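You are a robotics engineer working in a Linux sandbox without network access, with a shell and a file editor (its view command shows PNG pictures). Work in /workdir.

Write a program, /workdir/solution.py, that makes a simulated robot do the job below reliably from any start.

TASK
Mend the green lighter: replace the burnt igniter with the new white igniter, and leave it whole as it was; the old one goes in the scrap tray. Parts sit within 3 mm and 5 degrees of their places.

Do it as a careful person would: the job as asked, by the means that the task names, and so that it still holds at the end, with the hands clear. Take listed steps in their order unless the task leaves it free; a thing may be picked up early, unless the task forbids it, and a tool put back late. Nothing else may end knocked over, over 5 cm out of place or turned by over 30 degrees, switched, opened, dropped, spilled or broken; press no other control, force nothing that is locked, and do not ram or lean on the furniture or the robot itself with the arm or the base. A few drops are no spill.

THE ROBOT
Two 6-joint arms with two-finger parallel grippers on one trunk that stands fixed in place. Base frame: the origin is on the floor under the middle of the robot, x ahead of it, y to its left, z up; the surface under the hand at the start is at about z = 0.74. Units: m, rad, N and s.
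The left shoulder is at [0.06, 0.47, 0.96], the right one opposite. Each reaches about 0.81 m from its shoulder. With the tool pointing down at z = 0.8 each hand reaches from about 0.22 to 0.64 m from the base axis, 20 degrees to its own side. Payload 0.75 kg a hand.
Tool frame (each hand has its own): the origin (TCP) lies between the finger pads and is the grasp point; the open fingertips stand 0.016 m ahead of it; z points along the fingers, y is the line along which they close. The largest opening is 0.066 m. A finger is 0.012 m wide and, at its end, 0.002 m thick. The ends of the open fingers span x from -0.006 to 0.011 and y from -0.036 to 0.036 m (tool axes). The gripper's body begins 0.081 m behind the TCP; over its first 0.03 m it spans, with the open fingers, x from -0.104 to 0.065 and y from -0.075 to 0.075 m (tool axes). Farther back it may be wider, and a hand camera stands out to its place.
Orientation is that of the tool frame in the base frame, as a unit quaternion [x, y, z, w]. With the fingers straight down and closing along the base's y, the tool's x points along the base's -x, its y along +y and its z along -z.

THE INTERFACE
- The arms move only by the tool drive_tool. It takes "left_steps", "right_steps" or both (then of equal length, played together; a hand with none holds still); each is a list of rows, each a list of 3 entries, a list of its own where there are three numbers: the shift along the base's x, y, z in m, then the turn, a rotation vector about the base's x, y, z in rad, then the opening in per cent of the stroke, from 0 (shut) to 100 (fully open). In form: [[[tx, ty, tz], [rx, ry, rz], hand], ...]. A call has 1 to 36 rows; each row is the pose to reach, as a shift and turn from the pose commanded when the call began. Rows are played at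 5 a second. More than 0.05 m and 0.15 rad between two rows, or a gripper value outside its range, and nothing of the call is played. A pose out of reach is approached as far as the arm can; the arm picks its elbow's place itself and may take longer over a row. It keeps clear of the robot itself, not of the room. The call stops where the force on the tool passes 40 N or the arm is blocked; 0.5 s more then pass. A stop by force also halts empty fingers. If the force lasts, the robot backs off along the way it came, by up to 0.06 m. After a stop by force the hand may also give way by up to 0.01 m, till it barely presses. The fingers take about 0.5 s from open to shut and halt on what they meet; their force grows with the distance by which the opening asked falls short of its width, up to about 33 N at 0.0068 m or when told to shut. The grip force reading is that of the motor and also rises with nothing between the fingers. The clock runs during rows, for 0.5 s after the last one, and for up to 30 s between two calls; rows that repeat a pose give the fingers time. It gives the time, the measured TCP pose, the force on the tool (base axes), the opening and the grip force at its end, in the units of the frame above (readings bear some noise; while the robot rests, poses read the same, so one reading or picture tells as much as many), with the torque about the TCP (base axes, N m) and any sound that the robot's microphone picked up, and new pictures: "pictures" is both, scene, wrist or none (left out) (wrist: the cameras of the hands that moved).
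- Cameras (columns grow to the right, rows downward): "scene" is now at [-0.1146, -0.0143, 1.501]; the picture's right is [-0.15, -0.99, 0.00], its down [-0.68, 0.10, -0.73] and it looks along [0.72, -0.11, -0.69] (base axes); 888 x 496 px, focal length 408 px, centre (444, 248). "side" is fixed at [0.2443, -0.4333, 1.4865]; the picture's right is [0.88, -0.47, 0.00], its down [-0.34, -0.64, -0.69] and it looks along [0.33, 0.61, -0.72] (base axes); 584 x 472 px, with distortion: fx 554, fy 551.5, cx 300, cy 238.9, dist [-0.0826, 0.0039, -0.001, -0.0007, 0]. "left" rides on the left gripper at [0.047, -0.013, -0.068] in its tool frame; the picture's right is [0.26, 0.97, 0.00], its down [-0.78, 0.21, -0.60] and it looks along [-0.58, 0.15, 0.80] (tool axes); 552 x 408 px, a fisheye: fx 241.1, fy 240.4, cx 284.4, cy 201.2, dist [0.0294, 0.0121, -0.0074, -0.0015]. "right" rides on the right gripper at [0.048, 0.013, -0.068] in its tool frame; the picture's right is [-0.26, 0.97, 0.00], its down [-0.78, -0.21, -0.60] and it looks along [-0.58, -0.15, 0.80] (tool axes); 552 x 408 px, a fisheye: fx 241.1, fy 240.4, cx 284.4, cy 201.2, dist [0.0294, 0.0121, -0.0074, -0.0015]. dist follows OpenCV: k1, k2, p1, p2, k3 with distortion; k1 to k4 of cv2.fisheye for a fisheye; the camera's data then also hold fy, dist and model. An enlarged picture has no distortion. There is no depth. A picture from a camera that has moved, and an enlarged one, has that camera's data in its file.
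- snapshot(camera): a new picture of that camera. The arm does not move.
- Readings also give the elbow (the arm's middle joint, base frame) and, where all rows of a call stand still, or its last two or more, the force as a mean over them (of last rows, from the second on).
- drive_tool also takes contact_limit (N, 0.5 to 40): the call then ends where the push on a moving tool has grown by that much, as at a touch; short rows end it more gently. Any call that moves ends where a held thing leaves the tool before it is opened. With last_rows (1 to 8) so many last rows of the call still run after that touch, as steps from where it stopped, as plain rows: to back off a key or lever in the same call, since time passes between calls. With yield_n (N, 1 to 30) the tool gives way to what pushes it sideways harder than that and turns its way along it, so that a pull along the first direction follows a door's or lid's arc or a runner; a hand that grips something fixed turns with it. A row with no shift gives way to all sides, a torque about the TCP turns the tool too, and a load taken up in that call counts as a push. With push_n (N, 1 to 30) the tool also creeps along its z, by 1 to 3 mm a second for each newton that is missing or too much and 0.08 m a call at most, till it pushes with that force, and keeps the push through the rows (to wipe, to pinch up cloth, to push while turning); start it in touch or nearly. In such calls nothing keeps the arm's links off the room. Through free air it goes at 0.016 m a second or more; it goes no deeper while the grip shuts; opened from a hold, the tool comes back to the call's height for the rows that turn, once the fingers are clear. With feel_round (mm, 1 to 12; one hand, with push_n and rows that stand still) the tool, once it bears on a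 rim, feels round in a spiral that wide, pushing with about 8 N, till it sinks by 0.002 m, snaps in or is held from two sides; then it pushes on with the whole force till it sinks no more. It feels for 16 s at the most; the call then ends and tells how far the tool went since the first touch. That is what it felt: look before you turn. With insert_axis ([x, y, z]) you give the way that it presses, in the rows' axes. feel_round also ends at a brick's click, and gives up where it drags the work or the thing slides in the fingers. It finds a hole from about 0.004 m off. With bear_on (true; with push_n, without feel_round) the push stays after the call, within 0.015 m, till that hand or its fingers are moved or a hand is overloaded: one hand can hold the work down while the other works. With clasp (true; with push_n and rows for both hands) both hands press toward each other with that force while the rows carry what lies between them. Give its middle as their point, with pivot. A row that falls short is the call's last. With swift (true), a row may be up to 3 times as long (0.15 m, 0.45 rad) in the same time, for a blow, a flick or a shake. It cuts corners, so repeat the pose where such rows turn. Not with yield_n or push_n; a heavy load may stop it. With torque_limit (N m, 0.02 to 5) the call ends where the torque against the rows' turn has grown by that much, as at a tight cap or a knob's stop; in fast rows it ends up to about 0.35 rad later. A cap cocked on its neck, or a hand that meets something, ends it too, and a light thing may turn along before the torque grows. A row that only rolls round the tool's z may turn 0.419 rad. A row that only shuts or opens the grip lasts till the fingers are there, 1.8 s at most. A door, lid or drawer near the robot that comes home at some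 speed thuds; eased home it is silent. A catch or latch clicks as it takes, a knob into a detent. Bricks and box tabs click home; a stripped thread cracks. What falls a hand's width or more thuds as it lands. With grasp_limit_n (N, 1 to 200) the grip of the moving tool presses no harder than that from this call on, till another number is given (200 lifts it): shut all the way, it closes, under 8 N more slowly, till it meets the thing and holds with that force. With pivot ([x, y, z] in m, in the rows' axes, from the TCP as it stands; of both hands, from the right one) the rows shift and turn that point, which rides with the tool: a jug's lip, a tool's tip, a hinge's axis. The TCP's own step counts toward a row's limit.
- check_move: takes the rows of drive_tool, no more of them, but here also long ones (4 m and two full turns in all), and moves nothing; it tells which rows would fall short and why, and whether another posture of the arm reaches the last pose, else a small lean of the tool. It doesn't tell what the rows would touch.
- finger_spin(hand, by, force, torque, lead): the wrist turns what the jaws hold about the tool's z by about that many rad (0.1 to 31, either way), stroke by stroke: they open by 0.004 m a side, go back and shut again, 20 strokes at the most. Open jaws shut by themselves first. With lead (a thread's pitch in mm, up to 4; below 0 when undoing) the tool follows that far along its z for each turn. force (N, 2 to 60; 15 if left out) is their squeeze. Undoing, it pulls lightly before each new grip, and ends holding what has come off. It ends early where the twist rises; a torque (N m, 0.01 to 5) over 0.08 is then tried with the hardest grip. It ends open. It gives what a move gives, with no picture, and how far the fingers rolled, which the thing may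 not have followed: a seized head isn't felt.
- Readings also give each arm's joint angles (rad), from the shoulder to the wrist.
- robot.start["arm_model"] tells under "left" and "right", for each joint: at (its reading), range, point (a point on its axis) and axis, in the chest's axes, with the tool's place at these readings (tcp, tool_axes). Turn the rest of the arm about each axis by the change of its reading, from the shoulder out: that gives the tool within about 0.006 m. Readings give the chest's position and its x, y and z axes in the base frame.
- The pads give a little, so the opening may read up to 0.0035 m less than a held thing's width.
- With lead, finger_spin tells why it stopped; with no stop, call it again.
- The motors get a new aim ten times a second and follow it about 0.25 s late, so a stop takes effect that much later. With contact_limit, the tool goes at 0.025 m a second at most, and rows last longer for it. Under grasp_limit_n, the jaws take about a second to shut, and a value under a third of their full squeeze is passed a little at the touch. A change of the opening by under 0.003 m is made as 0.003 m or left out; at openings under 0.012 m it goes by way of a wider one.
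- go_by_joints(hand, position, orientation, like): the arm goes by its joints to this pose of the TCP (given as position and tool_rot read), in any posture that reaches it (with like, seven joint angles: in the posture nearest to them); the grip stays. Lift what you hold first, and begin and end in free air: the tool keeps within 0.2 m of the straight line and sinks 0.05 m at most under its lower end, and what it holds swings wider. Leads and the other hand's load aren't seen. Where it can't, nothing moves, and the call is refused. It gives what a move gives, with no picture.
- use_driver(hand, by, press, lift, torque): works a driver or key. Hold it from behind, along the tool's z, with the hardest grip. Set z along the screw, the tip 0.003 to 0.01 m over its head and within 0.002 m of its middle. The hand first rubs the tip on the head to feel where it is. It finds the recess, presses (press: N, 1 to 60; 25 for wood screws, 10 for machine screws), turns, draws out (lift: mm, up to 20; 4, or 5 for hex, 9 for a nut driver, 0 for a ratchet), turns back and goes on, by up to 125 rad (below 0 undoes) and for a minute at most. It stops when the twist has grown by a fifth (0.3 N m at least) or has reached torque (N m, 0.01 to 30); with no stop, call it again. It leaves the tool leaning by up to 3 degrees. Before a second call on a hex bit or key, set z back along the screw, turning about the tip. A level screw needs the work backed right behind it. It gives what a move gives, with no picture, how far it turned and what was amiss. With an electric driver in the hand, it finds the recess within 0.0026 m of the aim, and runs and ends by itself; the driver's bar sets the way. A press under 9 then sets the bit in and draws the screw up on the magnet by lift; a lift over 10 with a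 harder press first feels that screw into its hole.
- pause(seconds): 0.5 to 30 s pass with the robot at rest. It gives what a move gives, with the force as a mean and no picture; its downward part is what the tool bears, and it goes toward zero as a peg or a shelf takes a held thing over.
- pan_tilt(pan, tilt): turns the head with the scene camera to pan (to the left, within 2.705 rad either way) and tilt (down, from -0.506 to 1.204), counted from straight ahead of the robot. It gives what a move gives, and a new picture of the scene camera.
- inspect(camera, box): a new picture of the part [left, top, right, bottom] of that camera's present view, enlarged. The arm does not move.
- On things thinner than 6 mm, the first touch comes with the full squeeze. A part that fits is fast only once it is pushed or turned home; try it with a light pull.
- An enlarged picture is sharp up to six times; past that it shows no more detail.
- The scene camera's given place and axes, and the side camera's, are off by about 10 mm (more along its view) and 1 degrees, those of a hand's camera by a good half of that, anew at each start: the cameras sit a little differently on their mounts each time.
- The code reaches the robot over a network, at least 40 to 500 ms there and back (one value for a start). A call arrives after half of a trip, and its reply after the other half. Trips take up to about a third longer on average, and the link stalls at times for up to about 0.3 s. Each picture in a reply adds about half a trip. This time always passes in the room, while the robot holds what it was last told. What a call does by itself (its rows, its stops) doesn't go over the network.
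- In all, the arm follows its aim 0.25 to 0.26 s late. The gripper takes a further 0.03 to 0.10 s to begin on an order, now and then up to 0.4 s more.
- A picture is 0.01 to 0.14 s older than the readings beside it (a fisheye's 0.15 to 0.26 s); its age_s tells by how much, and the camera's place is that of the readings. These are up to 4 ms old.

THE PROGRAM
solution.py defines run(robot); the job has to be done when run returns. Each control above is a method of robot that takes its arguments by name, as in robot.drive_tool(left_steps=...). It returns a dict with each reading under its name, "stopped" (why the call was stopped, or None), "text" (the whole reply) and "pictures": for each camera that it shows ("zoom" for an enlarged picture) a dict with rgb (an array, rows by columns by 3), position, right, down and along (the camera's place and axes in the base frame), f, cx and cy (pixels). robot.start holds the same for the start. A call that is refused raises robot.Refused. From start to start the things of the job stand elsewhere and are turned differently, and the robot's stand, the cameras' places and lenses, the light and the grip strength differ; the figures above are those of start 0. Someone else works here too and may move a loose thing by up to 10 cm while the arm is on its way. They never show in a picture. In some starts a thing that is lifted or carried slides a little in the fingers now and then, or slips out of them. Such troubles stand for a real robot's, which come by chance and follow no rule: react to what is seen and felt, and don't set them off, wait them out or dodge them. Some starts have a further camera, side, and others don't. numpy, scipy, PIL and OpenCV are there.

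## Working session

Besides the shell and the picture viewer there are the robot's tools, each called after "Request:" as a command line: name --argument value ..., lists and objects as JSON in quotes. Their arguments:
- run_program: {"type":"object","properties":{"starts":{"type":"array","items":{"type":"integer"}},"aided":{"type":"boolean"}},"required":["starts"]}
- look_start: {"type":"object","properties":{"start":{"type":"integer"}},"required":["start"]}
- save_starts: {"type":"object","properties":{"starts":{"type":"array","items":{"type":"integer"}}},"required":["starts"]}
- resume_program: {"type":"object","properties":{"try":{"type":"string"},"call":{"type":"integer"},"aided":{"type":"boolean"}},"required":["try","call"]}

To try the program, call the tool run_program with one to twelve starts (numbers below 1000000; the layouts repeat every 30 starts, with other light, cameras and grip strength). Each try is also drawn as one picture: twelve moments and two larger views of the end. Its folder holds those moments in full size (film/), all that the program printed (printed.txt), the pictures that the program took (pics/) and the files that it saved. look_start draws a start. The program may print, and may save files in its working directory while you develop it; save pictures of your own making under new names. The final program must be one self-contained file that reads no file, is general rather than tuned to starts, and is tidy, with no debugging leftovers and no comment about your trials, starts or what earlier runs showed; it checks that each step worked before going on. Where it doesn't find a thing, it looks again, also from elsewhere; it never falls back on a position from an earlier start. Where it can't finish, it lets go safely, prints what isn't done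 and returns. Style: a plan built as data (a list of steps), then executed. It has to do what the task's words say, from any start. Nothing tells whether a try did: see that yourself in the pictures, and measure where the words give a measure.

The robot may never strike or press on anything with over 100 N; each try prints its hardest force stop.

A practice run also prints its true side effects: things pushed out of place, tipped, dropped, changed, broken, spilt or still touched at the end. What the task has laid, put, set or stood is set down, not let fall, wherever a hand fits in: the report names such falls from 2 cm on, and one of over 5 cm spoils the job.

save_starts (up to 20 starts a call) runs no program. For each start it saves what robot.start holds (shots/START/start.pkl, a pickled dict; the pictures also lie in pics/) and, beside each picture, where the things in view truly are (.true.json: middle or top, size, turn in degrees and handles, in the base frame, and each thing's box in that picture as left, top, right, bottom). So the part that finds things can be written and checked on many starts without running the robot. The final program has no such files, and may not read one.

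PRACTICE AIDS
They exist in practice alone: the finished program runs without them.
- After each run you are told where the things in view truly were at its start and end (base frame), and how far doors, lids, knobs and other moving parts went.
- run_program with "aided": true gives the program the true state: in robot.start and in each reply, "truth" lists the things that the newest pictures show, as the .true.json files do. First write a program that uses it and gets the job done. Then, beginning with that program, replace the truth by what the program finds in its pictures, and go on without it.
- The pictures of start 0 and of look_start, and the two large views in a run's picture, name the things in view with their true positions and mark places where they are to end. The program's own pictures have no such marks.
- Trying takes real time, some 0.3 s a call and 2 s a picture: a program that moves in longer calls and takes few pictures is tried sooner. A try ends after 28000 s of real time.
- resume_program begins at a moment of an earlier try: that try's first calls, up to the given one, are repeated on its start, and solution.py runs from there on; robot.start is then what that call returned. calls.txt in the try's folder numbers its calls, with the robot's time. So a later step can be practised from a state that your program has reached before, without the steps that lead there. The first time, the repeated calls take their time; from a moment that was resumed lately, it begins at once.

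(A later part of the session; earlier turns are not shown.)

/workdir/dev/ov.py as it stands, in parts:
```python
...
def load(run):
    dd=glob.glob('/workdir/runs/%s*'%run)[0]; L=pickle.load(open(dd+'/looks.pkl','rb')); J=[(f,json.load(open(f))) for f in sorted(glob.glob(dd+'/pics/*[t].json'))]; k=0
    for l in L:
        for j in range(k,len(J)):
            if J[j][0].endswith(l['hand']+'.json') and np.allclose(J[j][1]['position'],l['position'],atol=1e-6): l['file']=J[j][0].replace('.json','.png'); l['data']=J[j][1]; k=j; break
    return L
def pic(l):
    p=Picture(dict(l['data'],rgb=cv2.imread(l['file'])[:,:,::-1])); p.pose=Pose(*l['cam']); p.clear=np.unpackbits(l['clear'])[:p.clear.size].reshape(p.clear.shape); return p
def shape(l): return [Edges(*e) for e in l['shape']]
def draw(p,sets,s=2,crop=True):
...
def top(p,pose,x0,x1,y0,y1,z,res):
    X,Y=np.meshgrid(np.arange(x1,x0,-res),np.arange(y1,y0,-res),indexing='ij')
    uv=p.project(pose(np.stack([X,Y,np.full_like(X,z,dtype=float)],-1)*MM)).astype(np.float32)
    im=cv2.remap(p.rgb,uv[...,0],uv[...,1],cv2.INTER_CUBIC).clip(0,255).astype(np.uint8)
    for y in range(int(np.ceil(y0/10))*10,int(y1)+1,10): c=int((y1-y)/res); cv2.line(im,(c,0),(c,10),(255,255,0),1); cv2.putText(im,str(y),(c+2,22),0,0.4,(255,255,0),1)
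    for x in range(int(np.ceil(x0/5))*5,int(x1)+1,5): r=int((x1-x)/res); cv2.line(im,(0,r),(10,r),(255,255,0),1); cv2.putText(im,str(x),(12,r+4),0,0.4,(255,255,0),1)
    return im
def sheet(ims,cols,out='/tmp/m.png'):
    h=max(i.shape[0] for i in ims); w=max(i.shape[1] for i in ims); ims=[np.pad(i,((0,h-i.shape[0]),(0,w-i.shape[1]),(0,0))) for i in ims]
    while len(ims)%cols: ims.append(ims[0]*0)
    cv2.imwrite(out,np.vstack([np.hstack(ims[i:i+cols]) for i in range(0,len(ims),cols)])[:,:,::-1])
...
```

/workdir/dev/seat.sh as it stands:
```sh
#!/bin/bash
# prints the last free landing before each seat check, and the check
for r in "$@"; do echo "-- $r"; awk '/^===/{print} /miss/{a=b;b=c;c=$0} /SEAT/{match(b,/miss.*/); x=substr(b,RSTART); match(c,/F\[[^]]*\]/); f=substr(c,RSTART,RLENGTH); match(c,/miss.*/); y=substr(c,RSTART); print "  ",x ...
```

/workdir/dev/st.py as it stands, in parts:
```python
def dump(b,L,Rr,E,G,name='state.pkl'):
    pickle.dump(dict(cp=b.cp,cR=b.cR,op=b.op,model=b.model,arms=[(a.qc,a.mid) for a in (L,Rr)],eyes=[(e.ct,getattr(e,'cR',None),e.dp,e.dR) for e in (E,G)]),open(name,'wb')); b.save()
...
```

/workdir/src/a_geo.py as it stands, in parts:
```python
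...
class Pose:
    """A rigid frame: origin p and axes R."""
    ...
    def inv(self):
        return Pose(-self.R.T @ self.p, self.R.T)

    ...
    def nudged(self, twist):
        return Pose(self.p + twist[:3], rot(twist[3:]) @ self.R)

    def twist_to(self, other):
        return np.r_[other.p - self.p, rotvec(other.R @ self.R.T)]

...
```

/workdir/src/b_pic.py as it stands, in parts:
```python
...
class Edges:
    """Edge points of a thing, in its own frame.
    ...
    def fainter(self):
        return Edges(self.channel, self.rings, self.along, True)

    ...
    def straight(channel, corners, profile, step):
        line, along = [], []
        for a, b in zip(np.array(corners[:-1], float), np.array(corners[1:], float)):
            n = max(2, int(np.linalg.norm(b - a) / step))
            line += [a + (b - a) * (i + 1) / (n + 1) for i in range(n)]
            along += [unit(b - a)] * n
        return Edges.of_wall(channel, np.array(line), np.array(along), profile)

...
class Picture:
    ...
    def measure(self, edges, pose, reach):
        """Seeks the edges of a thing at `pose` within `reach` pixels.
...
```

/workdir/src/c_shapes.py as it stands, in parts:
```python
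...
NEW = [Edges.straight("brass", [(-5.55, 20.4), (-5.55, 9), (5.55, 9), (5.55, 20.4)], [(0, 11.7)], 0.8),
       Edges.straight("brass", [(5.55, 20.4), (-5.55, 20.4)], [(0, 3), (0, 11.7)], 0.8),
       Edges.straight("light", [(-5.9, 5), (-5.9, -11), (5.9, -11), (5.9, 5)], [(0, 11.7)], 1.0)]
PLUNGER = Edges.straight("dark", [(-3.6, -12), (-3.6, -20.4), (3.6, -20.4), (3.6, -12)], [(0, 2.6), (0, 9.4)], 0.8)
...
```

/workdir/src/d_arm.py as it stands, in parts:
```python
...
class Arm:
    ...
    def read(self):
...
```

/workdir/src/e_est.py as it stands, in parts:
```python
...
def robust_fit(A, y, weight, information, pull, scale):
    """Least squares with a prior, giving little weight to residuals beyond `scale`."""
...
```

View /tmp/m.png

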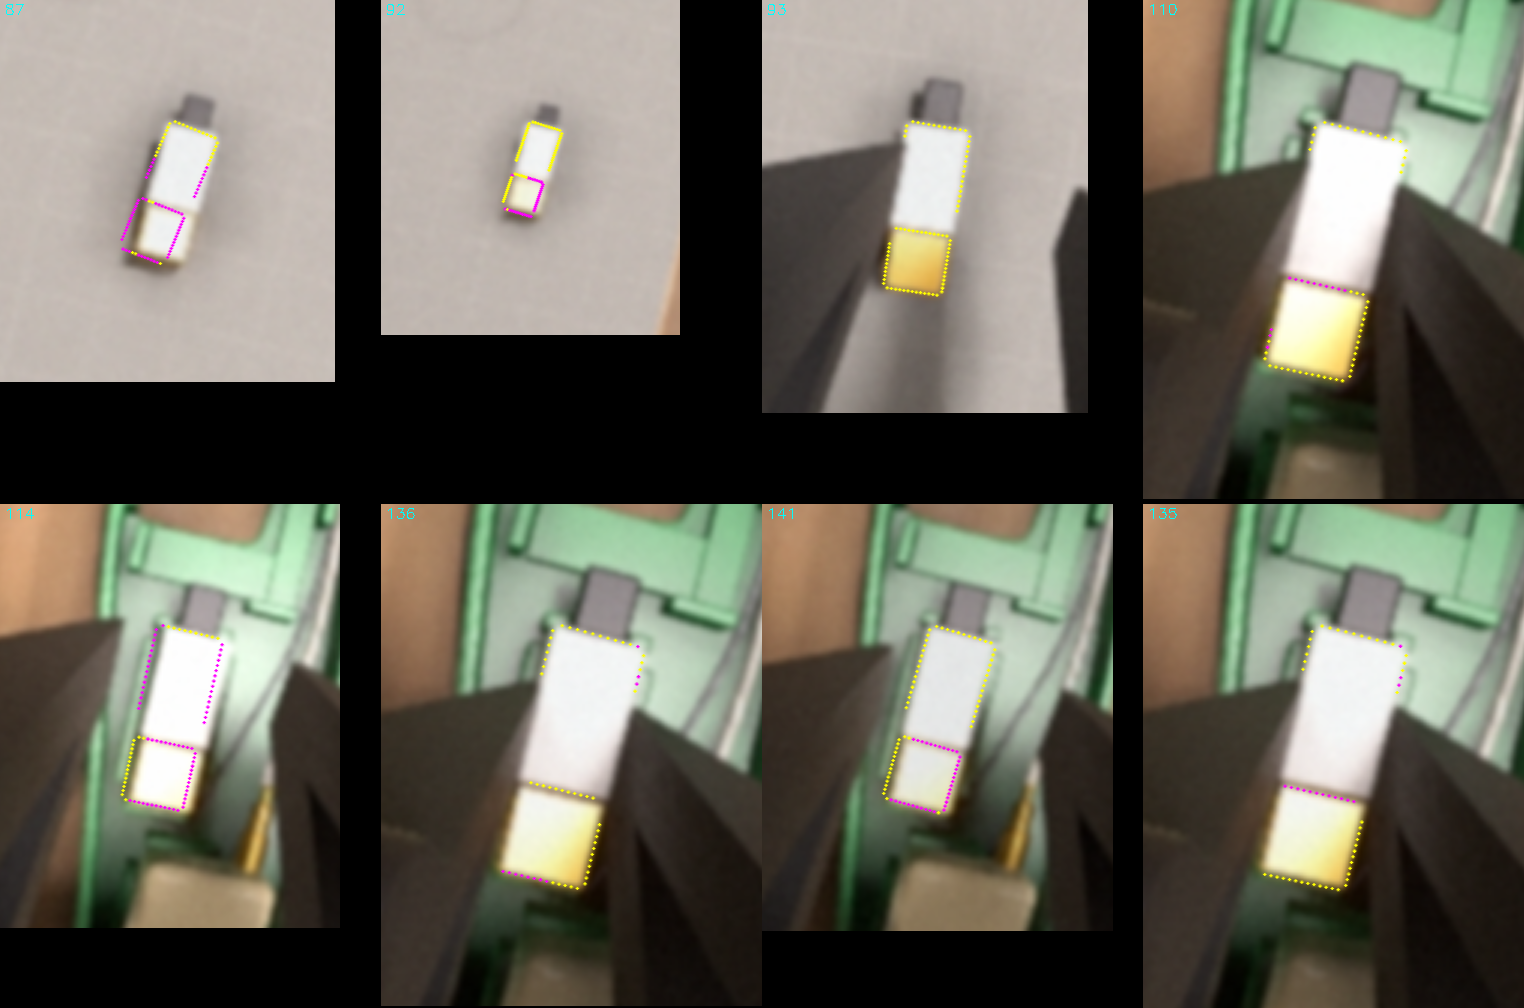

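```bash
cd /workdir; awk '/=== 8/{p=1;n++} n==2{exit} p' runs/054_start9/log.txt | cut -c1-200 | grep -v "board r" | grep -v TRUTH | sed -n 24,80p; bash dev/seat.sh 054_start3 054_start5 054_start6 054_start8 045_start4 045_start2 044_start0 044_start1
```

```text
    fit[155] #279 R lighter r4 ok 1.00 n116 chi1 d[-0.2 -0.7 -0.9 -0.1 0.1 0.0] tipd[-0.0 0.3 0.9] [364.6 -44.6 740.0][-0.0 -0.0 -4.1]
  #280 t323 R n3 tip[368.5 -14.1 771.8] F[-5 -7 3] w29.6  e[-7 21 -11 58 -18 -59] miss [-0.6 -0.5 -0.3 -0.2 -0.1 -0.1] 
    fit[157] #281 R trigger(held) r4 ok 0.99 n115 chi0 d[0.1 0.1 0.2 0.2 -0.2 -0.0] tipd[0.0 0.0 0.0] [364.0 -45.1 754.9][0.0 -0.3 -4.2]
    fit[158] #281 R lighter r4 ok 0.98 n108 chi0 d[0.1 -0.1 -0.0 -0.0 0.0 -0.0] tipd[0.0 0.0 0.1] [364.7 -44.6 740.0][-0.0 -0.0 -4.1]
  #282 t324 R n2 tip[368.1 -13.9 762.6] F[-6 -8 3] w29.6  e[-11 22 -14 59 -14 -59] miss [-0.8 -0.2 -0.2 -0.0 -0.2 0.0] 
  #283 t326 R n2 tip[369.1 -12.6 766.5] F[0 1 -6] w29.6  e[-13 -25 -8 55 -10 -61] miss [0.2 1.1 -1.4 -0.0 -0.1 -0.3] 
  #284 t326 R n2 tip[368.9 -13.8 763.4] F[2 3 4] w29.6  e[-10 22 0 55 -14 -61] miss [-0.1 -0.2 0.6 0.1 0.1 -0.2] 
  #285 t328 R n2 tip[371.1 -12.3 759.0] F[-4 -3 5] w29.6  e[-10 26 -7 61 -14 -64] miss [2.2 1.4 3.6 0.3 -0.4 -0.1] touch
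    fit[160] #286 R trigger(held) r4 ok 1.00 n116 chi0 d[0.2 -0.0 -0.2 -0.1 -0.5 0.1] tipd[0.0 0.0 0.0] [367.0 -43.3 741.7][0.3 -1.0 -4.0]
    fit[161] #286 R lighter r4 ok 0.99 n106 chi1 d[1.7 0.2 -0.2 0.0 -0.0 0.1] tipd[-0.1 -0.0 0.2] [366.1 -44.4 740.0][-0.0 -0.0 -4.0]
   SEAT [0.3 1.1 1.9] [0.6 1.2 1.7][0.3 -0.9 0.0]
  #287 t329 R n2 tip[370.2 -13.5 761.5] F[-1 -1 -5] w29.6  e[-11 -25 -5 61 -18 -61] miss [-0.4 -1.1 -1.5 -0.5 0.1 0.2] touch
  #288 t330 R n2 tip[370.2 -12.7 769.5] F[5 6 -5] w29.6  e[-10 -25 4 62 -14 -60] miss [-0.3 -0.4 -1.5 -0.2 0.2 -0.1] touch
  #289 t331 R n3 tip[370.7 -10.1 796.6] F[0 1 -5] w29.6  e[-11 -26 -2 46 -15 -50] miss [0.2 2.2 0.3 0.2 0.1 0.2] 
  #290 t332 R n2 tip[369.4 -12.7 797.3] F[1 3 -6] w29.6  e[-14 -23 -2 58 -13 -57] miss [-0.7 0.8 1.2 -0.0 -0.1 0.0] 
    fit[163] #291 R trigger(held) r4 ok 0.98 n114 chi0 d[0.2 0.2 -0.0 0.5 -0.4 -0.0] tipd[0.0 0.0 0.0] [365.2 -43.5 780.1][0.5 -0.5 -4.0]
    fit[164] #291 R lighter r4 ok 0.99 n114 chi0 d[-0.2 -0.1 0.2 0.0 -0.0 0.2] tipd[-0.0 -0.1 -0.2] [365.4 -44.7 740.0][-0.0 -0.0 -3.8]
  #292 t333 R n3 tip[369.8 -14.6 771.5] F[-7 -8 4] w29.6  e[-11 20 -12 54 -17 -58] miss [-0.7 -1.1 -0.3 -0.1 0.2 -0.0] 
    fit[166] #293 R trigger(held) r4 ok 1.00 n116 chi0 d[0.0 -0.1 0.1 -0.1 -0.0 0.1] tipd[0.0 0.0 0.0] [365.4 -45.7 754.8][-0.2 0.1 -3.8]
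    fit[167] #293 R lighter r4 ok 0.99 n107 chi1 d[0.1 -0.4 -0.4 -0.0 0.0 -0.1] tipd[0.0 0.1 0.4] [366.3 -44.8 740.0][-0.0 -0.0 -4.0]
  #294 t334 R n2 tip[370.3 -14.4 762.7] F[-7 -7 3] w29.6  e[-11 20 -11 59 -20 -62] miss [-0.3 -0.5 -0.1 -0.2 0.0 0.1] 
  #295 t335 R n2 tip[372.0 -12.2 759.2] F[-7 -7 6] w29.6  e[-11 24 -4 62 -24 -65] miss [1.5 1.6 3.9 0.2 -0.2 0.1] touch
    fit[169] #296 R trigger(held) r4 ok 1.00 n116 chi0 d[0.1 -0.1 -0.0 -0.4 -0.3 0.1] tipd[0.0 0.0 0.0] [367.9 -43.3 742.3][-0.2 -0.5 -3.8]
    fit[170] #296 R lighter r4 ok 0.99 n106 chi0 d[0.8 0.4 -0.1 0.0 -0.0 0.1] tipd[-0.0 -0.0 0.1] [367.0 -44.4 740.0][-0.0 -0.0 -3.9]
   SEAT [0.6 1.2 2.3] [0.8 1.1 2.4][-0.2 -0.5 0.1]
  #297 t336 R n2 tip[372.8 -12.0 764.3] F[7 8 -4] w29.6  e[-12 -21 -4 55 -12 -61] miss [1.0 0.2 1.1 0.1 -0.2 -0.2] touch
  #298 t337 R n2 tip[372.8 -11.2 772.1] F[5 6 -6] w29.6  e[-12 -22 -4 48 -7 -53] miss [1.0 1.1 0.9 0.3 -0.3 -0.1] touch
  #299 t338 R n2 tip[372.0 -11.2 796.0] F[-1 0 -6] w29.6  e[-12 -27 -1 52 -20 -58] miss [0.2 1.1 0.1 -0.1 0.1 -0.0] 
  #300 t339 R n2 tip[371.1 -12.0 797.3] F[9 11 -4] w29.6  e[-14 -25 12 62 -22 -65] miss [-0.1 1.4 1.3 0.0 -0.2 0.2] 
    fit[172] #301 R trigger(held) r4 ok 0.94 n109 chi0 d[0.0 0.1 -0.0 0.3 -0.3 -0.1] tipd[0.0 0.0 0.0] [366.9 -42.9 780.2][0.3 -0.5 -3.8]
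    fit[173] #301 R lighter r4 ok 0.99 n114 chi1 d[1.2 0.4 0.2 0.1 -0.1 0.0] tipd[-0.1 -0.2 -0.2] [367.8 -44.3 740.0][0.0 -0.0 -3.9]
  #302 t341 R n3 tip[372.0 -13.3 773.6] F[-4 -4 4] w29.6  e[-14 25 -13 57 -14 -63] miss [-0.6 -0.2 1.8 0.2 -0.2 -0.1] 
    fit[175] #303 R trigger(held) r4 ok 1.00 n116 chi0 d[0.1 -0.0 0.1 -0.0 -0.1 0.0] tipd[0.0 0.0 0.0] [367.8 -44.3 756.7][0.2 -0.3 -4.0]
    fit[176] #303 R lighter r4 ok 0.99 n107 chi0 d[0.2 -0.2 0.0 -0.0 0.0 -0.1] tipd[-0.0 0.0 -0.0] [368.4 -44.4 740.0][-0.0 -0.0 -3.9]
  #304 t342 R n2 tip[372.9 -13.7 763.4] F[-4 -4 3] w29.6  e[-13 26 -14 57 -9 -61] miss [0.4 -0.3 0.7 0.2 -0.3 -0.1] 
  #305 t343 R n2 tip[373.9 -12.5 759.2] F[-3 -3 6] w29.6  e[-13 33 -16 53 -4 -56] miss [1.4 0.9 4.0 0.6 -0.6 -0.1] touch
    fit[178] #306 R trigger(held) r4 ok 1.00 n116 chi0 d[-0.0 -0.1 0.1 -0.4 -0.0 0.1] tipd[0.0 0.0 0.0] [369.8 -43.4 742.2][0.2 -0.6 -3.9]
    fit[179] #306 R lighter r4 ok 0.99 n106 chi0 d[0.7 0.2 -0.1 0.0 -0.0 0.1] tipd[-0.0 -0.0 0.1] [368.9 -44.2 740.0][0.0 -0.0 -3.8]
   SEAT [0.6 0.7 2.5] [0.8 0.8 2.3][0.3 -0.6 -0.1]
  #307 t344 R n2 tip[376.2 -11.6 764.5] F[1 1 -6] w29.6  e[-12 -21 -11 54 -10 -58] miss [2.3 0.9 1.2 0.2 -0.4 -0.1] touch
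  #308 t345 R n2 tip[374.6 -12.6 770.4] F[9 8 -5] w29.6  e[-10 -22 3 60 -7 -64] miss [0.7 -0.1 -0.9 -0.1 -0.3 -0.1] touch
  #309 t346 R n3 tip[374.3 -12.0 794.0] F[-1 0 -6] w29.6  e[-14 -27 -5 54 -11 -57] miss [0.4 0.5 -2.0 -0.1 -0.1 0.1] 
  #310 t347 R n2 tip[373.3 -12.1 796.2] F[-1 0 -6] w29.6  e[-13 -25 -5 51 -13 -54] miss [0.1 1.1 0.3 0.3 0.1 0.2] 
    fit[181] #311 R trigger(held) r4 ok 0.95 n110 chi0 d[0.0 0.1 -0.2 0.1 -0.2 -0.1] tipd[0.0 0.0 0.0] [369.1 -43.0 779.0][0.4 -0.1 -3.8]
    fit[182] #311 R lighter r4 ok 0.99 n111 chi2 d[1.5 0.8 0.3 0.1 -0.1 0.1] tipd[-0.2 -0.3 -0.4] [370.1 -43.8 740.0][0.0 -0.0 -3.8]
  #312 t348 R n3 tip[375.2 -13.5 770.7] F[-7 -8 4] w29.6  e[-12 17 -5 54 -18 -62] miss [0.2 -0.8 -1.2 -0.1 0.3 -0.3] 
    fit[184] #313 R trigger(held) r4 ok 1.00 n116 chi0 d[0.0 0.0 0.3 0.0 0.1 0.0] tipd[0.0 0.0 0.0] [370.7 -44.5 754.2][-0.1 0.4 -4.0]
    fit[185] #313 R lighter r4 ok 0.99 n109 chi0 d[0.2 -0.4 -0.3 -0.0 0.0 -0.1] tipd[0.0 0.1 0.3] [371.0 -43.9 739.9][-0.0 -0.0 -3.9]
  #314 t350 R n2 tip[375.4 -14.0 762.5] F[2 2 7] w29.6  e[-6 20 3 53 -15 -62] miss [0.3 -1.0 -0.1 0.0 0.1 -0.3] 
  #315 t351 R n2 tip[375.0 -13.3 767.0] F[0 -1 -6] w29.6  e[-8 -25 -9 51 -10 -53] miss [-0.0 -0.3 -0.6 -0.1 -0.2 0.2] 
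  #316 t352 R n2 tip[376.5 -13.2 764.1] F[-2 -2 4] w29.6  e[-11 23 -10 54 -12 -59] miss [1.5 -0.2 1.5 0.2 -0.2 -0.1] 
  #317 t352 R n2 tip[375.6 -14.0 767.8] F[-1 -1 -6] w29.6  e[-7 -24 -6 61 -15 -66] miss [0.6 -1.0 0.2 -0.4 -0.1 -0.1] 
  #318 t354 R n2 tip[373.8 -13.5 762.9] F[2 2 4] w29.6  e[-8 23 0 56 -15 -59] miss [-1.2 -0.5 0.3 0.0 0.0 0.2] 
  #319 t354 R n2 tip[375.1 -12.7 767.9] F[1 1 -6] w29.6  e[-12 -24 -5 55 -16 -61] miss [0.1 0.3 0.3 -0.1 0.1 -0.0] 
  #320 t355 R n2 tip[374.4 -13.4 762.2] F[2 2 4] w29.6  e[-12 21 3 56 -17 -62] miss [-0.6 -0.4 -0.4 -0.0 0.2 -0.0] 
  #321 t356 R n2 tip[375.6 -12.1 759.4] F[0 0 8] w29.6  e[-11 30 2 53 -16 -57] miss [0.6 0.9 4.3 0.4 -0.2 0.1] touch
    fit[187] #322 R trigger(held) r4 ok 1.00 n116 chi0 d[-0.0 -0.1 -0.1 -0.3 0.0 0.0] tipd[0.0 0.0 0.0] [371.4 -43.1 742.5][0.1 -0.2 -3.7]
-- 054_start3
=== 7 fit the new igniter (call 224)
   miss [-1.2 0.9 -2.8 0.4 0.2 -0.0]  | F[-6 8 7] miss [-0.2 -0.5 2.1 0.0 0.2 0.5] touch |    SEAT [-0.0 -0.2 0.6] [-0.1 -0.3 0.6][-0.3 0.3 0.2]
   off [0.1 -0.2 -0.0][-0.0 0.0 0.2]
=== 8 fit the trigger (call 274)
   miss [0.0 -0.2 1.0 -0.0 -0.0 -0.3]  | F[-6 -6 7] miss [-0.1 0.0 2.6 0.0 -0.0 -0.1] touch |    SEAT [0.2 1.0 1.1] [0.2 0.7 1.5][-0.7 -0.0 -0.1]
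   off [0.3 0.9 0.1][0.0 0.0 -0.1]
=== 9 close the cover (call 309)
   miss [-0.8 0.4 -2.2 0.2 0.0 -0.2]  | F[2 -3 4] miss [1.5 0.5 3.3 -0.2 -0.1 0.1] touch |    SEAT [1.5 0.7 1.7] [1.6 0.6 1.9][-0.2 -0.2 0.0]
   miss [0.6 0.2 2.3 -0.1 -0.0 -0.0]  | F[-1 1 5] miss [1.3 -1.1 3.7 -0.4 -0.3 -0.0] touch |    SEAT [1.4 -1.0 1.8] [1.4 -1.1 2.2][-0.3 -0.4 -0.1]
   miss [0.8 -0.5 0.5 -0.2 -0.1 -0.2]  | F[-7 12 7] miss [1.0 -2.0 4.3 -0.3 -0.3 -0.1] touch |    SEAT [1.7 -1.7 4.6] [1.4 -0.7 2.0][2.4 -0.4 -0.4]
   miss [-0.7 0.2 1.2 -0.2 0.0 -0.1]  | F[-8 10 6] miss [0.2 -0.0 2.8 -0.1 -0.1 0.2] touch |    SEAT [0.4 -0.1 1.5] [0.6 -0.1 1.6][-0.0 -0.2 0.1]
=== 10 push the collar home (call 402)
-- 054_start5
=== 7 fit the new igniter (call 185)
   miss [0.5 0.1 -0.9 0.1 -0.1 0.2]  | F[-4 4 8] miss [2.4 -2.2 5.7 -0.6 -0.6 0.2] touch |    SEAT [2.4 -2.0 4.0] [2.5 -1.6 3.7][3.8 -0.8 -0.4]
   miss [-0.4 0.5 -0.5 -0.1 0.0 -0.1]  | F[-6 8 8] miss [0.7 -0.6 3.4 -0.3 -0.2 0.1] touch |    SEAT [-0.4 -0.0 1.4] [-0.3 -0.0 1.5][-0.1 -0.0 -0.0]
   off [-0.3 -0.1 0.0][-0.0 0.0 -1.8]
=== 8 fit the trigger (call 228)
   miss [0.0 0.4 0.3 0.2 0.1 -0.2]  | F[-2 -4 10] miss [0.6 1.1 2.3 0.3 -0.3 -0.1] touch |    SEAT [0.3 0.6 1.2] [0.3 0.3 1.5][-0.8 -0.3 -0.2]
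   off [0.0 0.3 0.2][0.0 0.0 -0.3]
=== 9 close the cover (call 261)
   miss [-0.5 0.4 -0.3 0.1 0.1 0.1]  | F[-7 10 6] miss [1.3 0.1 2.5 -0.0 -0.2 0.6] touch |    SEAT [1.1 0.2 1.3] [1.7 0.2 1.3][0.0 -0.2 0.5]
=== 10 push the collar home (call 303)
-- 054_start6
=== 7 fit the new igniter (call 178)
   miss [0.5 0.3 -1.7 -0.1 0.1 0.2]  | F[-5 7 6] miss [-0.2 0.7 1.9 -0.0 0.3 0.2] touch |    SEAT [-0.6 -0.2 0.6] [-0.6 -0.0 0.4][1.8 0.3 -0.0]
   off [-0.5 -0.2 0.1][-0.0 0.0 0.9]
=== 8 fit the trigger (call 213)
   miss [0.0 0.1 0.2 0.0 -0.0 0.1]  | F[-5 -6 8] miss [0.2 1.4 3.0 0.2 -0.2 0.2] touch |    SEAT [0.3 1.3 1.3] [0.5 1.0 1.6][-0.7 -0.1 0.4]
   off [0.4 0.8 0.2][0.0 0.0 0.3]
=== 9 close the cover (call 244)
   miss [0.6 0.4 0.6 0.1 -0.2 0.2]  | F[-3 6 7] miss [-1.1 0.2 2.7 0.0 0.1 -0.1] touch |    SEAT [-1.0 0.0 1.1] [-1.3 0.0 1.1][0.0 0.2 -0.2]
=== 10 push the collar home (call 284)
-- 054_start8
=== 7 fit the new igniter (call 180)
   miss [0.3 -0.1 -0.3 -0.2 0.1 0.2]  | F[1 0 8] miss [0.5 0.4 1.6 0.1 -0.1 0.2] touch |    SEAT [-0.1 -0.3 0.4] [-0.1 -0.3 0.3][0.4 0.0 -0.0]
   off [-0.1 -0.0 0.1][-0.0 -0.0 -0.5]
=== 8 fit the trigger (call 213)
!!! TROUBLE the trigger isn't where it should be
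=== 8 fit the trigger (call 218)
   miss [-0.2 -0.5 1.4 0.2 0.1 -0.7]  | F[-6 -7 8] miss [-1.1 -0.7 3.2 0.1 0.1 0.0] touch |    SEAT [-0.3 0.7 1.2] [-0.2 0.4 1.6][-0.9 0.0 0.2]
   off [-0.0 0.6 0.2][0.0 -0.0 0.1]
=== 9 close the cover (call 254)
   miss [-0.4 0.1 -0.4 0.1 -0.2 -0.2]  | F[-7 10 4] miss [1.0 -0.5 1.9 -0.0 -0.1 0.0] touch |    SEAT [1.0 -0.3 0.6] [1.0 -0.2 0.2][0.3 -0.0 0.0]
=== 10 push the collar home (call 292)
-- 045_start4
=== 7 fit the new igniter (call 207)
   miss [0.4 -0.3 1.0 -0.3 -0.1 0.1]  | F[-7 7 7] miss [1.7 -1.5 4.8 -0.4 -0.3 0.1] touch |    SEAT [0.2 0.0 3.3] [0.2 0.1 3.2][0.1 -0.4 0.4]
   miss [0.1 0.0 0.7 0.0 -0.0 -0.2]  | F[3 -1 9] miss [0.2 -1.2 4.7 -0.4 -0.2 -0.2] touch |    SEAT [0.3 -0.9 3.5] [0.3 -0.8 3.4][0.6 -0.3 -0.2]
   miss [0.3 -0.2 0.0 -0.3 -0.1 0.1]  | F[-9 8 8] miss [2.1 -1.5 4.8 -0.3 -0.1 0.2] touch |    SEAT [0.6 0.1 3.5] [0.7 0.2 3.5][0.8 -0.1 0.8]
   miss [-0.3 0.6 -1.3 0.2 -0.4 -0.3]  | F[-3 3 8] miss [0.7 -1.6 5.0 -0.6 -0.5 -0.1] touch |    SEAT [0.4 -1.2 3.8] [0.5 -1.3 3.8][-0.7 -0.6 0.0]
   miss [0.4 0.4 -1.3 0.3 -0.1 0.0]  | F[1 -1 9] miss [1.6 -1.2 4.6 -0.3 -0.1 0.3] touch |    SEAT [1.4 -0.8 3.8] [1.4 -0.9 3.8][-0.6 -0.1 0.3]
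!!! TROUBLE the new igniter doesn't go into its seat
=== 7 fit the new igniter (call 293)
   miss [2.2 -1.8 4.0 -0.5 -0.5 0.1]  | F[-2 3 6] miss [0.9 -0.7 5.1 -0.1 -0.3 0.0] touch |    SEAT [0.9 -0.4 3.6] [1.0 -0.2 3.5][1.3 -0.3 0.1]
   miss [0.5 0.6 -0.9 -0.1 -0.0 0.0]  | F[-3 3 4] miss [1.1 -0.7 1.5 -0.1 -0.0 0.1] touch |    SEAT [0.1 -0.3 -0.0] [0.1 -0.3 -0.1][0.4 -0.0 0.1]
   off [-0.0 0.2 0.0][0.0 -0.0 0.2]
=== 8 fit the trigger (call 346)
   miss [-0.2 0.4 1.4 0.1 0.0 -0.0]  | F[0 0 5] miss [-0.1 0.2 2.4 0.2 -0.2 -0.2] touch |    SEAT [-0.1 0.2 1.0] [-0.1 0.3 0.9][0.0 -0.2 -0.1]
   off [-0.1 0.3 0.1][-0.0 -0.0 -0.2]
=== 9 close the cover (call 377)
   miss [0.4 -0.0 1.0 -0.3 -0.0 -0.2]  | F[-8 10 6] miss [1.3 -0.8 2.9 -0.2 -0.2 0.4] touch |    SEAT [1.0 -0.4 1.5] [1.6 -0.5 1.7][-0.1 -0.3 0.3]
=== 10 push the collar home (call 423)
-- 045_start2
=== 7 fit the new igniter (call 190)
   miss [0.2 0.0 0.7 0.3 0.1 0.1]  | F[0 0 7] miss [0.5 -0.8 2.2 -0.0 0.0 0.2] touch |    SEAT [0.1 -0.2 0.7] [0.1 -0.2 0.7][0.0 -0.0 0.3]
   off [-0.0 -0.1 0.1][-0.0 -0.0 0.2]
=== 8 fit the trigger (call 221)
   miss [-0.5 0.5 -0.2 -0.2 0.2 -0.1]  | F[2 2 8] miss [0.7 0.8 2.6 0.2 -0.2 0.2] touch |    SEAT [0.2 0.6 1.6] [0.4 0.6 1.6][-0.1 -0.2 0.1]
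   off [0.2 0.5 0.2][0.0 0.0 0.2]
=== 9 close the cover (call 254)
   miss [0.1 -0.4 0.1 0.1 -0.1 -0.2]  | F[3 -3 6] miss [1.8 -1.8 4.5 -0.5 -0.5 0.1] touch |    SEAT [1.6 -1.2 4.6] [1.8 -0.1 1.9][2.4 -0.1 0.1]
   miss [1.4 -1.8 -0.0 0.2 0.0 0.1]  | F[4 -5 8] miss [-1.2 0.8 2.7 -0.0 0.3 0.0] touch |    SEAT [-1.5 0.9 1.1] [-1.6 0.8 1.1][-0.1 0.2 -0.0]
   miss [0.7 -0.2 1.4 -0.2 -0.3 0.1]  | F[-3 4 7] miss [0.4 -0.2 2.9 -0.3 -0.1 0.1] touch |    SEAT [0.4 -0.1 1.4] [0.6 -0.2 1.5][-0.2 -0.2 0.1]
=== 10 push the collar home (call 329)
-- 044_start0
=== 7 fit the new igniter (call 168)
   miss [-0.1 0.8 -0.2 0.2 -0.3 -0.2]  | F[-7 8 5] miss [0.0 -0.0 1.0 0.0 -0.1 0.1] touch |    SEAT [-0.2 0.0 -0.1] [-0.2 0.1 -0.2][0.6 -0.1 0.0]
   off [0.1 -0.2 -0.0][-0.0 -0.0 0.0]
=== 8 fit the trigger (call 197)
   miss [0.4 0.3 0.6 0.0 -0.2 0.0]  | F[1 1 7] miss [0.5 0.2 2.3 0.1 -0.2 -0.0] touch |    SEAT [0.5 0.7 1.0] [0.6 0.5 1.3][-0.5 -0.3 -0.0]
   off [0.3 0.6 0.1][0.0 0.0 -0.2]
=== 9 close the cover (call 234)
   miss [-0.1 -0.3 0.1 -0.3 0.1 0.1]  | F[-6 10 6] miss [-0.0 -0.4 3.2 -0.0 0.2 0.2] touch |    SEAT [-0.2 -0.3 1.7] [-0.1 -0.3 1.8][-0.1 0.2 0.2]
=== 10 push the collar home (call 280)
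-- 044_start1
=== 7 fit the new igniter (call 185)
   miss [0.0 0.5 -0.5 0.3 -0.3 0.3]  | F[-7 6 6] miss [-0.1 0.4 1.4 0.0 -0.1 0.2] touch |    SEAT [-0.1 -0.4 0.1] [-0.0 -0.2 0.1][1.0 -0.1 -0.0]
   off [0.0 0.2 0.0][-0.0 0.0 -0.6]
=== 8 fit the trigger (call 218)
   miss [0.1 0.2 -0.2 -0.1 0.0 -0.2]  | F[2 1 6] miss [-0.0 0.4 1.6 0.3 0.1 -0.1] touch |    SEAT [0.2 0.8 0.9] [0.1 0.8 0.9][0.1 0.1 -0.0]
   off [0.3 0.6 0.2][0.0 0.0 0.5]
=== 9 close the cover (call 260)
!!! TROUBLE the cover isn't where it should be
=== 9 close the cover (call 285)
   miss [-0.3 0.3 -0.3 0.1 -0.1 0.1]  | F[-6 8 5] miss [0.4 -0.1 2.3 -0.0 -0.0 0.5] touch |    SEAT [0.1 -0.1 1.0] [0.7 -0.0 0.9][0.2 -0.1 0.5]
=== 10 push the collar home (call 323)
```

```bash
cd /workdir; cat > /tmp/t.py <<'E'
import sys; sys.argv=['x']
exec(open('dev/ov.py').read())
L=load('054_start9')
ims=[draw(pic(L[i]),[(shape(L[i]),Pose(*L[i]['pose']))],2.2,False)[150:750,300:950] for i in (157,160,169,187)]
l=L[139]; ims.append(top(pic(l),Pose(*l['pose']),-30,30,-5,70,9,0.1))
l=L[153]; ims.append(top(pic(l),Pose(*l['pose']),-30,30,-5,70,9,0.1))
sheet(ims,2)
E
python3 /tmp/t.py
```

```text
(no output)
```

View /tmp/m.png

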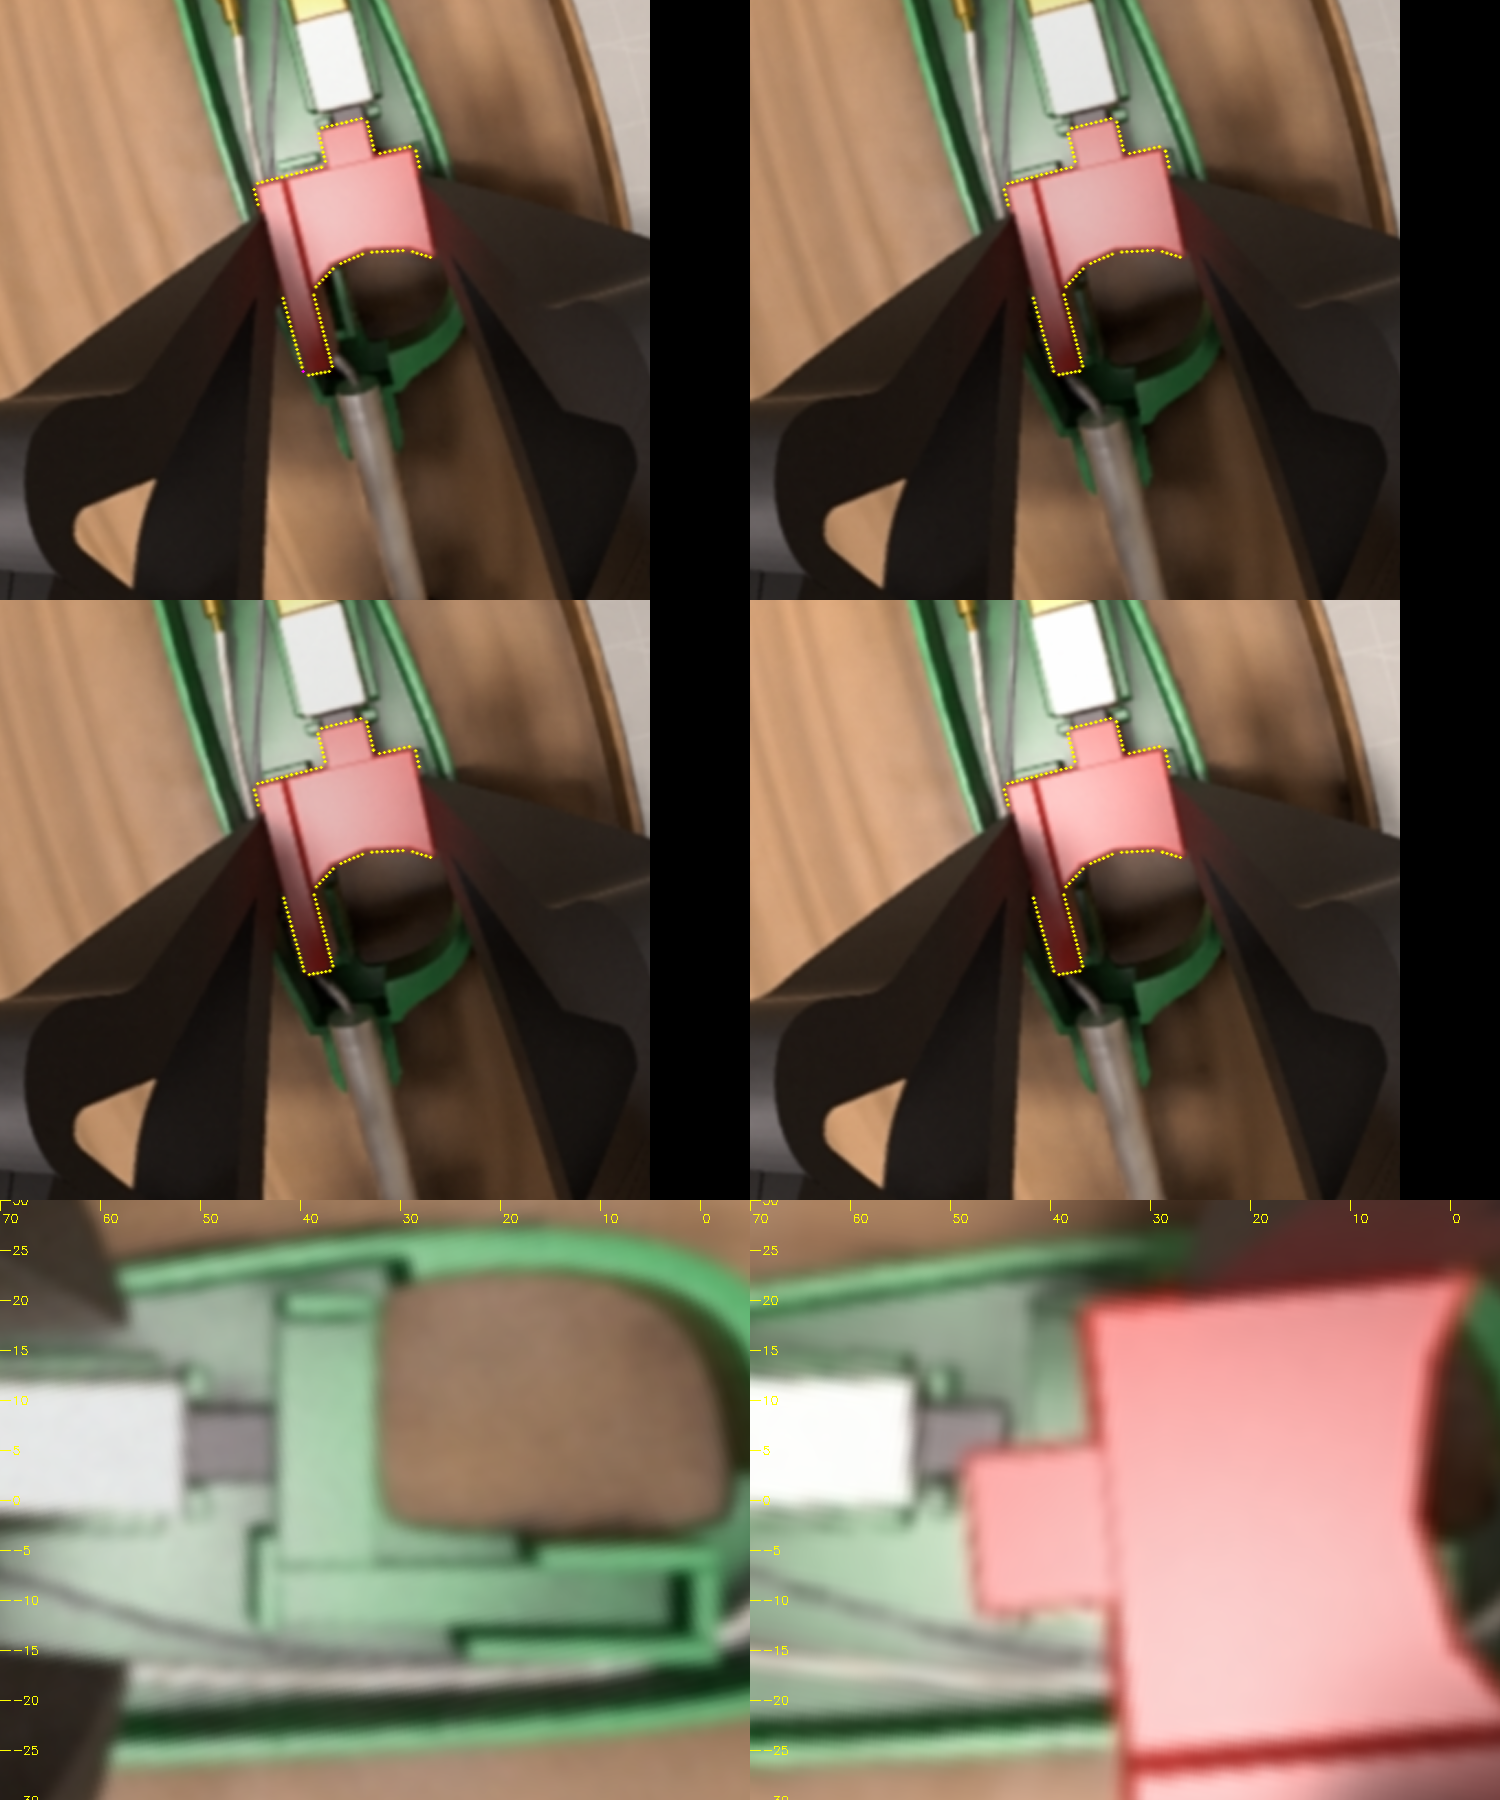

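```bash
cd /workdir; cat > /tmp/t.py <<'E'
import sys; sys.argv=['x']
exec(open('dev/ov.py').read())
rows=[]; DATA=[]
for run in '044_start0 044_start1 045_start2 054_start3 045_start4 054_start5 054_start6 054_start8 054_start9'.split():
    L=[l for l in load(run) if l['part']=='new igniter' and 'file' in l]
    U={l['file']:l for l in L}; L=list(U.values()); DATA+=[(run,l) for l in L]
    idx=np.unique(np.linspace(0,len(L)-1,9).astype(int)); 
    ims=[top(pic(L[i]),Pose(*L[i]['pose']),-12,12,-24,26,11.7,0.28) for i in idx]
    while len(ims)<9: ims.append(ims[0]*0)
    rows+=ims
sheet(rows,9); pickle.dump(DATA,open('/tmp/new.pkl','wb'))
E
python3 /tmp/t.py
```

```text
(no output)
```

View /tmp/m.png

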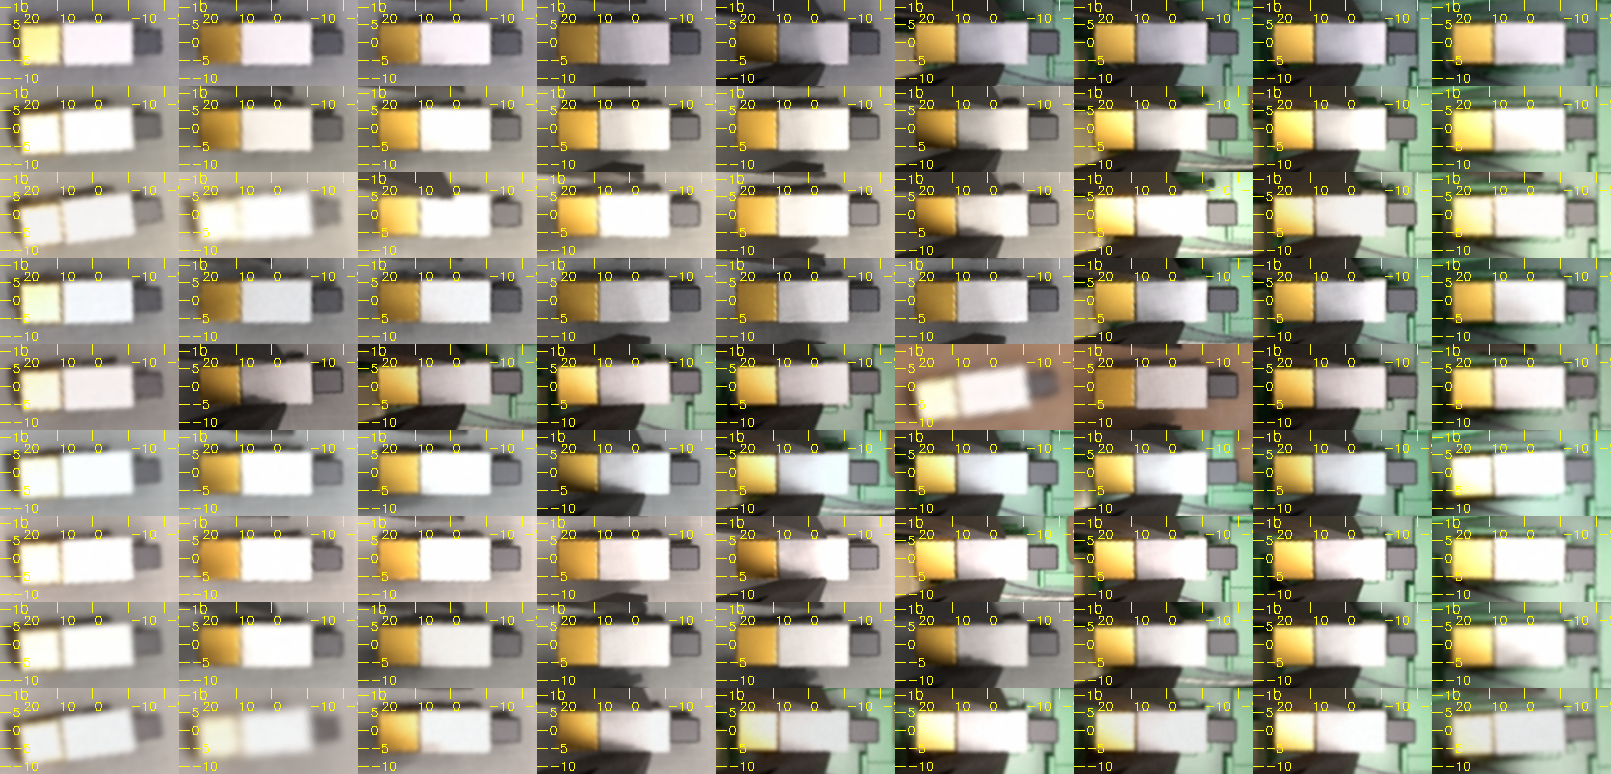

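```bash
cd /workdir; cat > /tmp/t.py <<'E'
import sys; sys.argv=['x']
exec(open('dev/ov.py').read())
np.set_printoptions(precision=2,suppress=True,linewidth=200)
DATA=pickle.load(open('/tmp/new.pkl','rb'))
W=Edges.straight("light", [(-5.9, 5), (-5.9, -11), (5.9, -11), (5.9, 5)], [(0, 11.7)], 1.0)
def S(ch,prof,w=5.55,e=20.4): return [Edges.straight(ch,[(-w,e),(-w,9.5)],[(0,11.7)],0.8),Edges.straight(ch,[(w,9.5),(w,e)],[(0,11.7)],0.8),Edges.straight(ch,[(w,e),(-w,e)],prof,0.8)]
B=Edges.straight("brass",[(-5.55,9),(5.55,9)],[(0,11.7)],0.8).fainter()
cands={'old':NEW,'gilt_top':S('gilt',[(0,11.7)])+[B,W],'gilt_wall':S('gilt',[(0,3),(0,11.7)])+[B,W],'gilt_pl':S('gilt',[(0,11.7)])+[B,W,PLUNGER.fainter()]}
def free(p,sh,pose0):
    pose=pose0; info=np.diag(1/np.array([.003,.003,.0005,.01,.01,.1])**2)
    for r in (4,3,2,2):
        m=[p.measure(e,pose,r) for e in sh]; X,sl,off,f=map(np.concatenate,zip(*m))
        A=np.c_[sl,np.cross(X-pose.p,sl)]; x,_=robust_fit(A,off,f*1.0,info,info@pose.twist_to(pose0),r); pose=pose.nudged(x)
    res=off-A@x; g=np.repeat(np.arange(len(sh)),[len(k[0]) for k in m]); plain=np.array([not sh[i].faint for i in g])
    mm=res/np.linalg.norm(sl,axis=1)*1e3
    return (plain&f&(abs(res)<1)).sum()/max(1,plain.sum()),[np.median(mm[(g==i)&f]) if ((g==i)&f).sum()>3 else np.nan for i in range(len(sh))],[np.mean((f&(abs(res)<1))[g==i]) if (g==i).any() else np.nan for i in range(len(sh))],pose
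P=[]
for run,l in DATA:
    p=pic(l); p.channels['gilt']=p.channels['brass']+p.channels['light']; P.append((p,Pose(*l['pose'])))
for n,sh in cands.items():
    R=[free(p,sh,q) for p,q in P]; q=np.array([r[0] for r in R]); o=np.array([r[1] for r in R]); s=np.array([r[2] for r in R])
    d=np.array([(a.inv()@r[3]).p*1e3 for (p,a),r in zip(P,R)])
    print(n,len(q),'q',np.percentile(q,[0,2,10,50]),'\n  off med',np.nanmedian(o,0),'sd',np.nanstd(o,0),'share',np.nanmean(s,0),'shift',np.median(d,0),d.std(0))
    print('  worst',[(DATA[i][0],DATA[i][1]['n'],round(q[i],2)) for i in np.argsort(q)[:6]])
E
python3 /tmp/t.py
```

```text
old 120 q [0.49 0.59 0.71 1.  ] 
  off med [ 0.02  0.02 -0.01] sd [0.2  0.3  0.05] share [0.87 0.91 0.99] shift [0.   0.   0.01] [0.36 0.04 0.07]
  worst [('045_start4', 297, np.float64(0.49)), ('054_start9', 199, np.float64(0.57)), ('054_start9', 229, np.float64(0.59)), ('045_start2', 193, np.float64(0.59)), ('045_start2', 195, np.float64(0.6)), ('054_start9', 259, np.float64(0.63))]
gilt_top 120 q [0.62 0.73 0.88 1.  ] 
  off med [-0.02 -0.12 -0.05 -0.02 -0.02] sd [0.13 0.15 0.16 0.37 0.06] share [0.93 0.93 0.94 0.81 0.99] shift [-0.01 -0.05 -0.11] [0.41 0.08 0.14]
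  worst [('044_start0', 181, np.float64(0.62)), ('044_start1', 202, np.float64(0.69)), ('054_start3', 249, np.float64(0.72)), ('054_start6', 191, np.float64(0.75)), ('054_start5', 198, np.float64(0.77)), ('054_start8', 197, np.float64(0.78))]
gilt_wall 120 q [0.62 0.73 0.87 1.  ] 
  off med [-0.02 -0.12 -0.06 -0.02 -0.02] sd [0.13 0.15 0.15 0.23 0.06] share [0.93 0.93 0.94 0.88 0.97] shift [-0.01 -0.05 -0.11] [0.4  0.26 0.14]
  worst [('044_start0', 181, np.float64(0.62)), ('044_start1', 202, np.float64(0.69)), ('054_start3', 249, np.float64(0.72)), ('054_start6', 191, np.float64(0.75)), ('054_start5', 198, np.float64(0.77)), ('054_start8', 197, np.float64(0.78))]
gilt_pl 120 q [0.61 0.72 0.88 1.  ] 
  off med [-0.02 -0.15 -0.08  0.   -0.01  0.01] sd [0.12 0.16 0.16 0.39 0.06 0.1 ] share [0.93 0.93 0.93 0.8  0.99 0.83] shift [-0.01 -0.01 -0.15] [0.43 0.09 0.19]
  worst [('044_start0', 181, np.float64(0.61)), ('044_start1', 202, np.float64(0.69)), ('054_start3', 249, np.float64(0.72)), ('054_start6', 191, np.float64(0.73)), ('054_start5', 198, np.float64(0.75)), ('045_start2', 205, np.float64(0.77))]
```

```bash
cd /workdir; cat >> /tmp/t.py <<'E'
sh=cands['gilt_pl']; R=[free(p,sh,q) for p,q in P]; q=np.array([r[0] for r in R])
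ims=[draw(P[i][0],[(sh,R[i][3])],3) for i in list(np.argsort(q)[:5])+[j for j,(r,l) in enumerate(DATA) if (r,l['n']) in (('054_start9',199),('054_start9',229),('045_start4',297))]]
sheet(ims,4)
E
python3 /tmp/t.py >/dev/null
```

```text
(no output)
```

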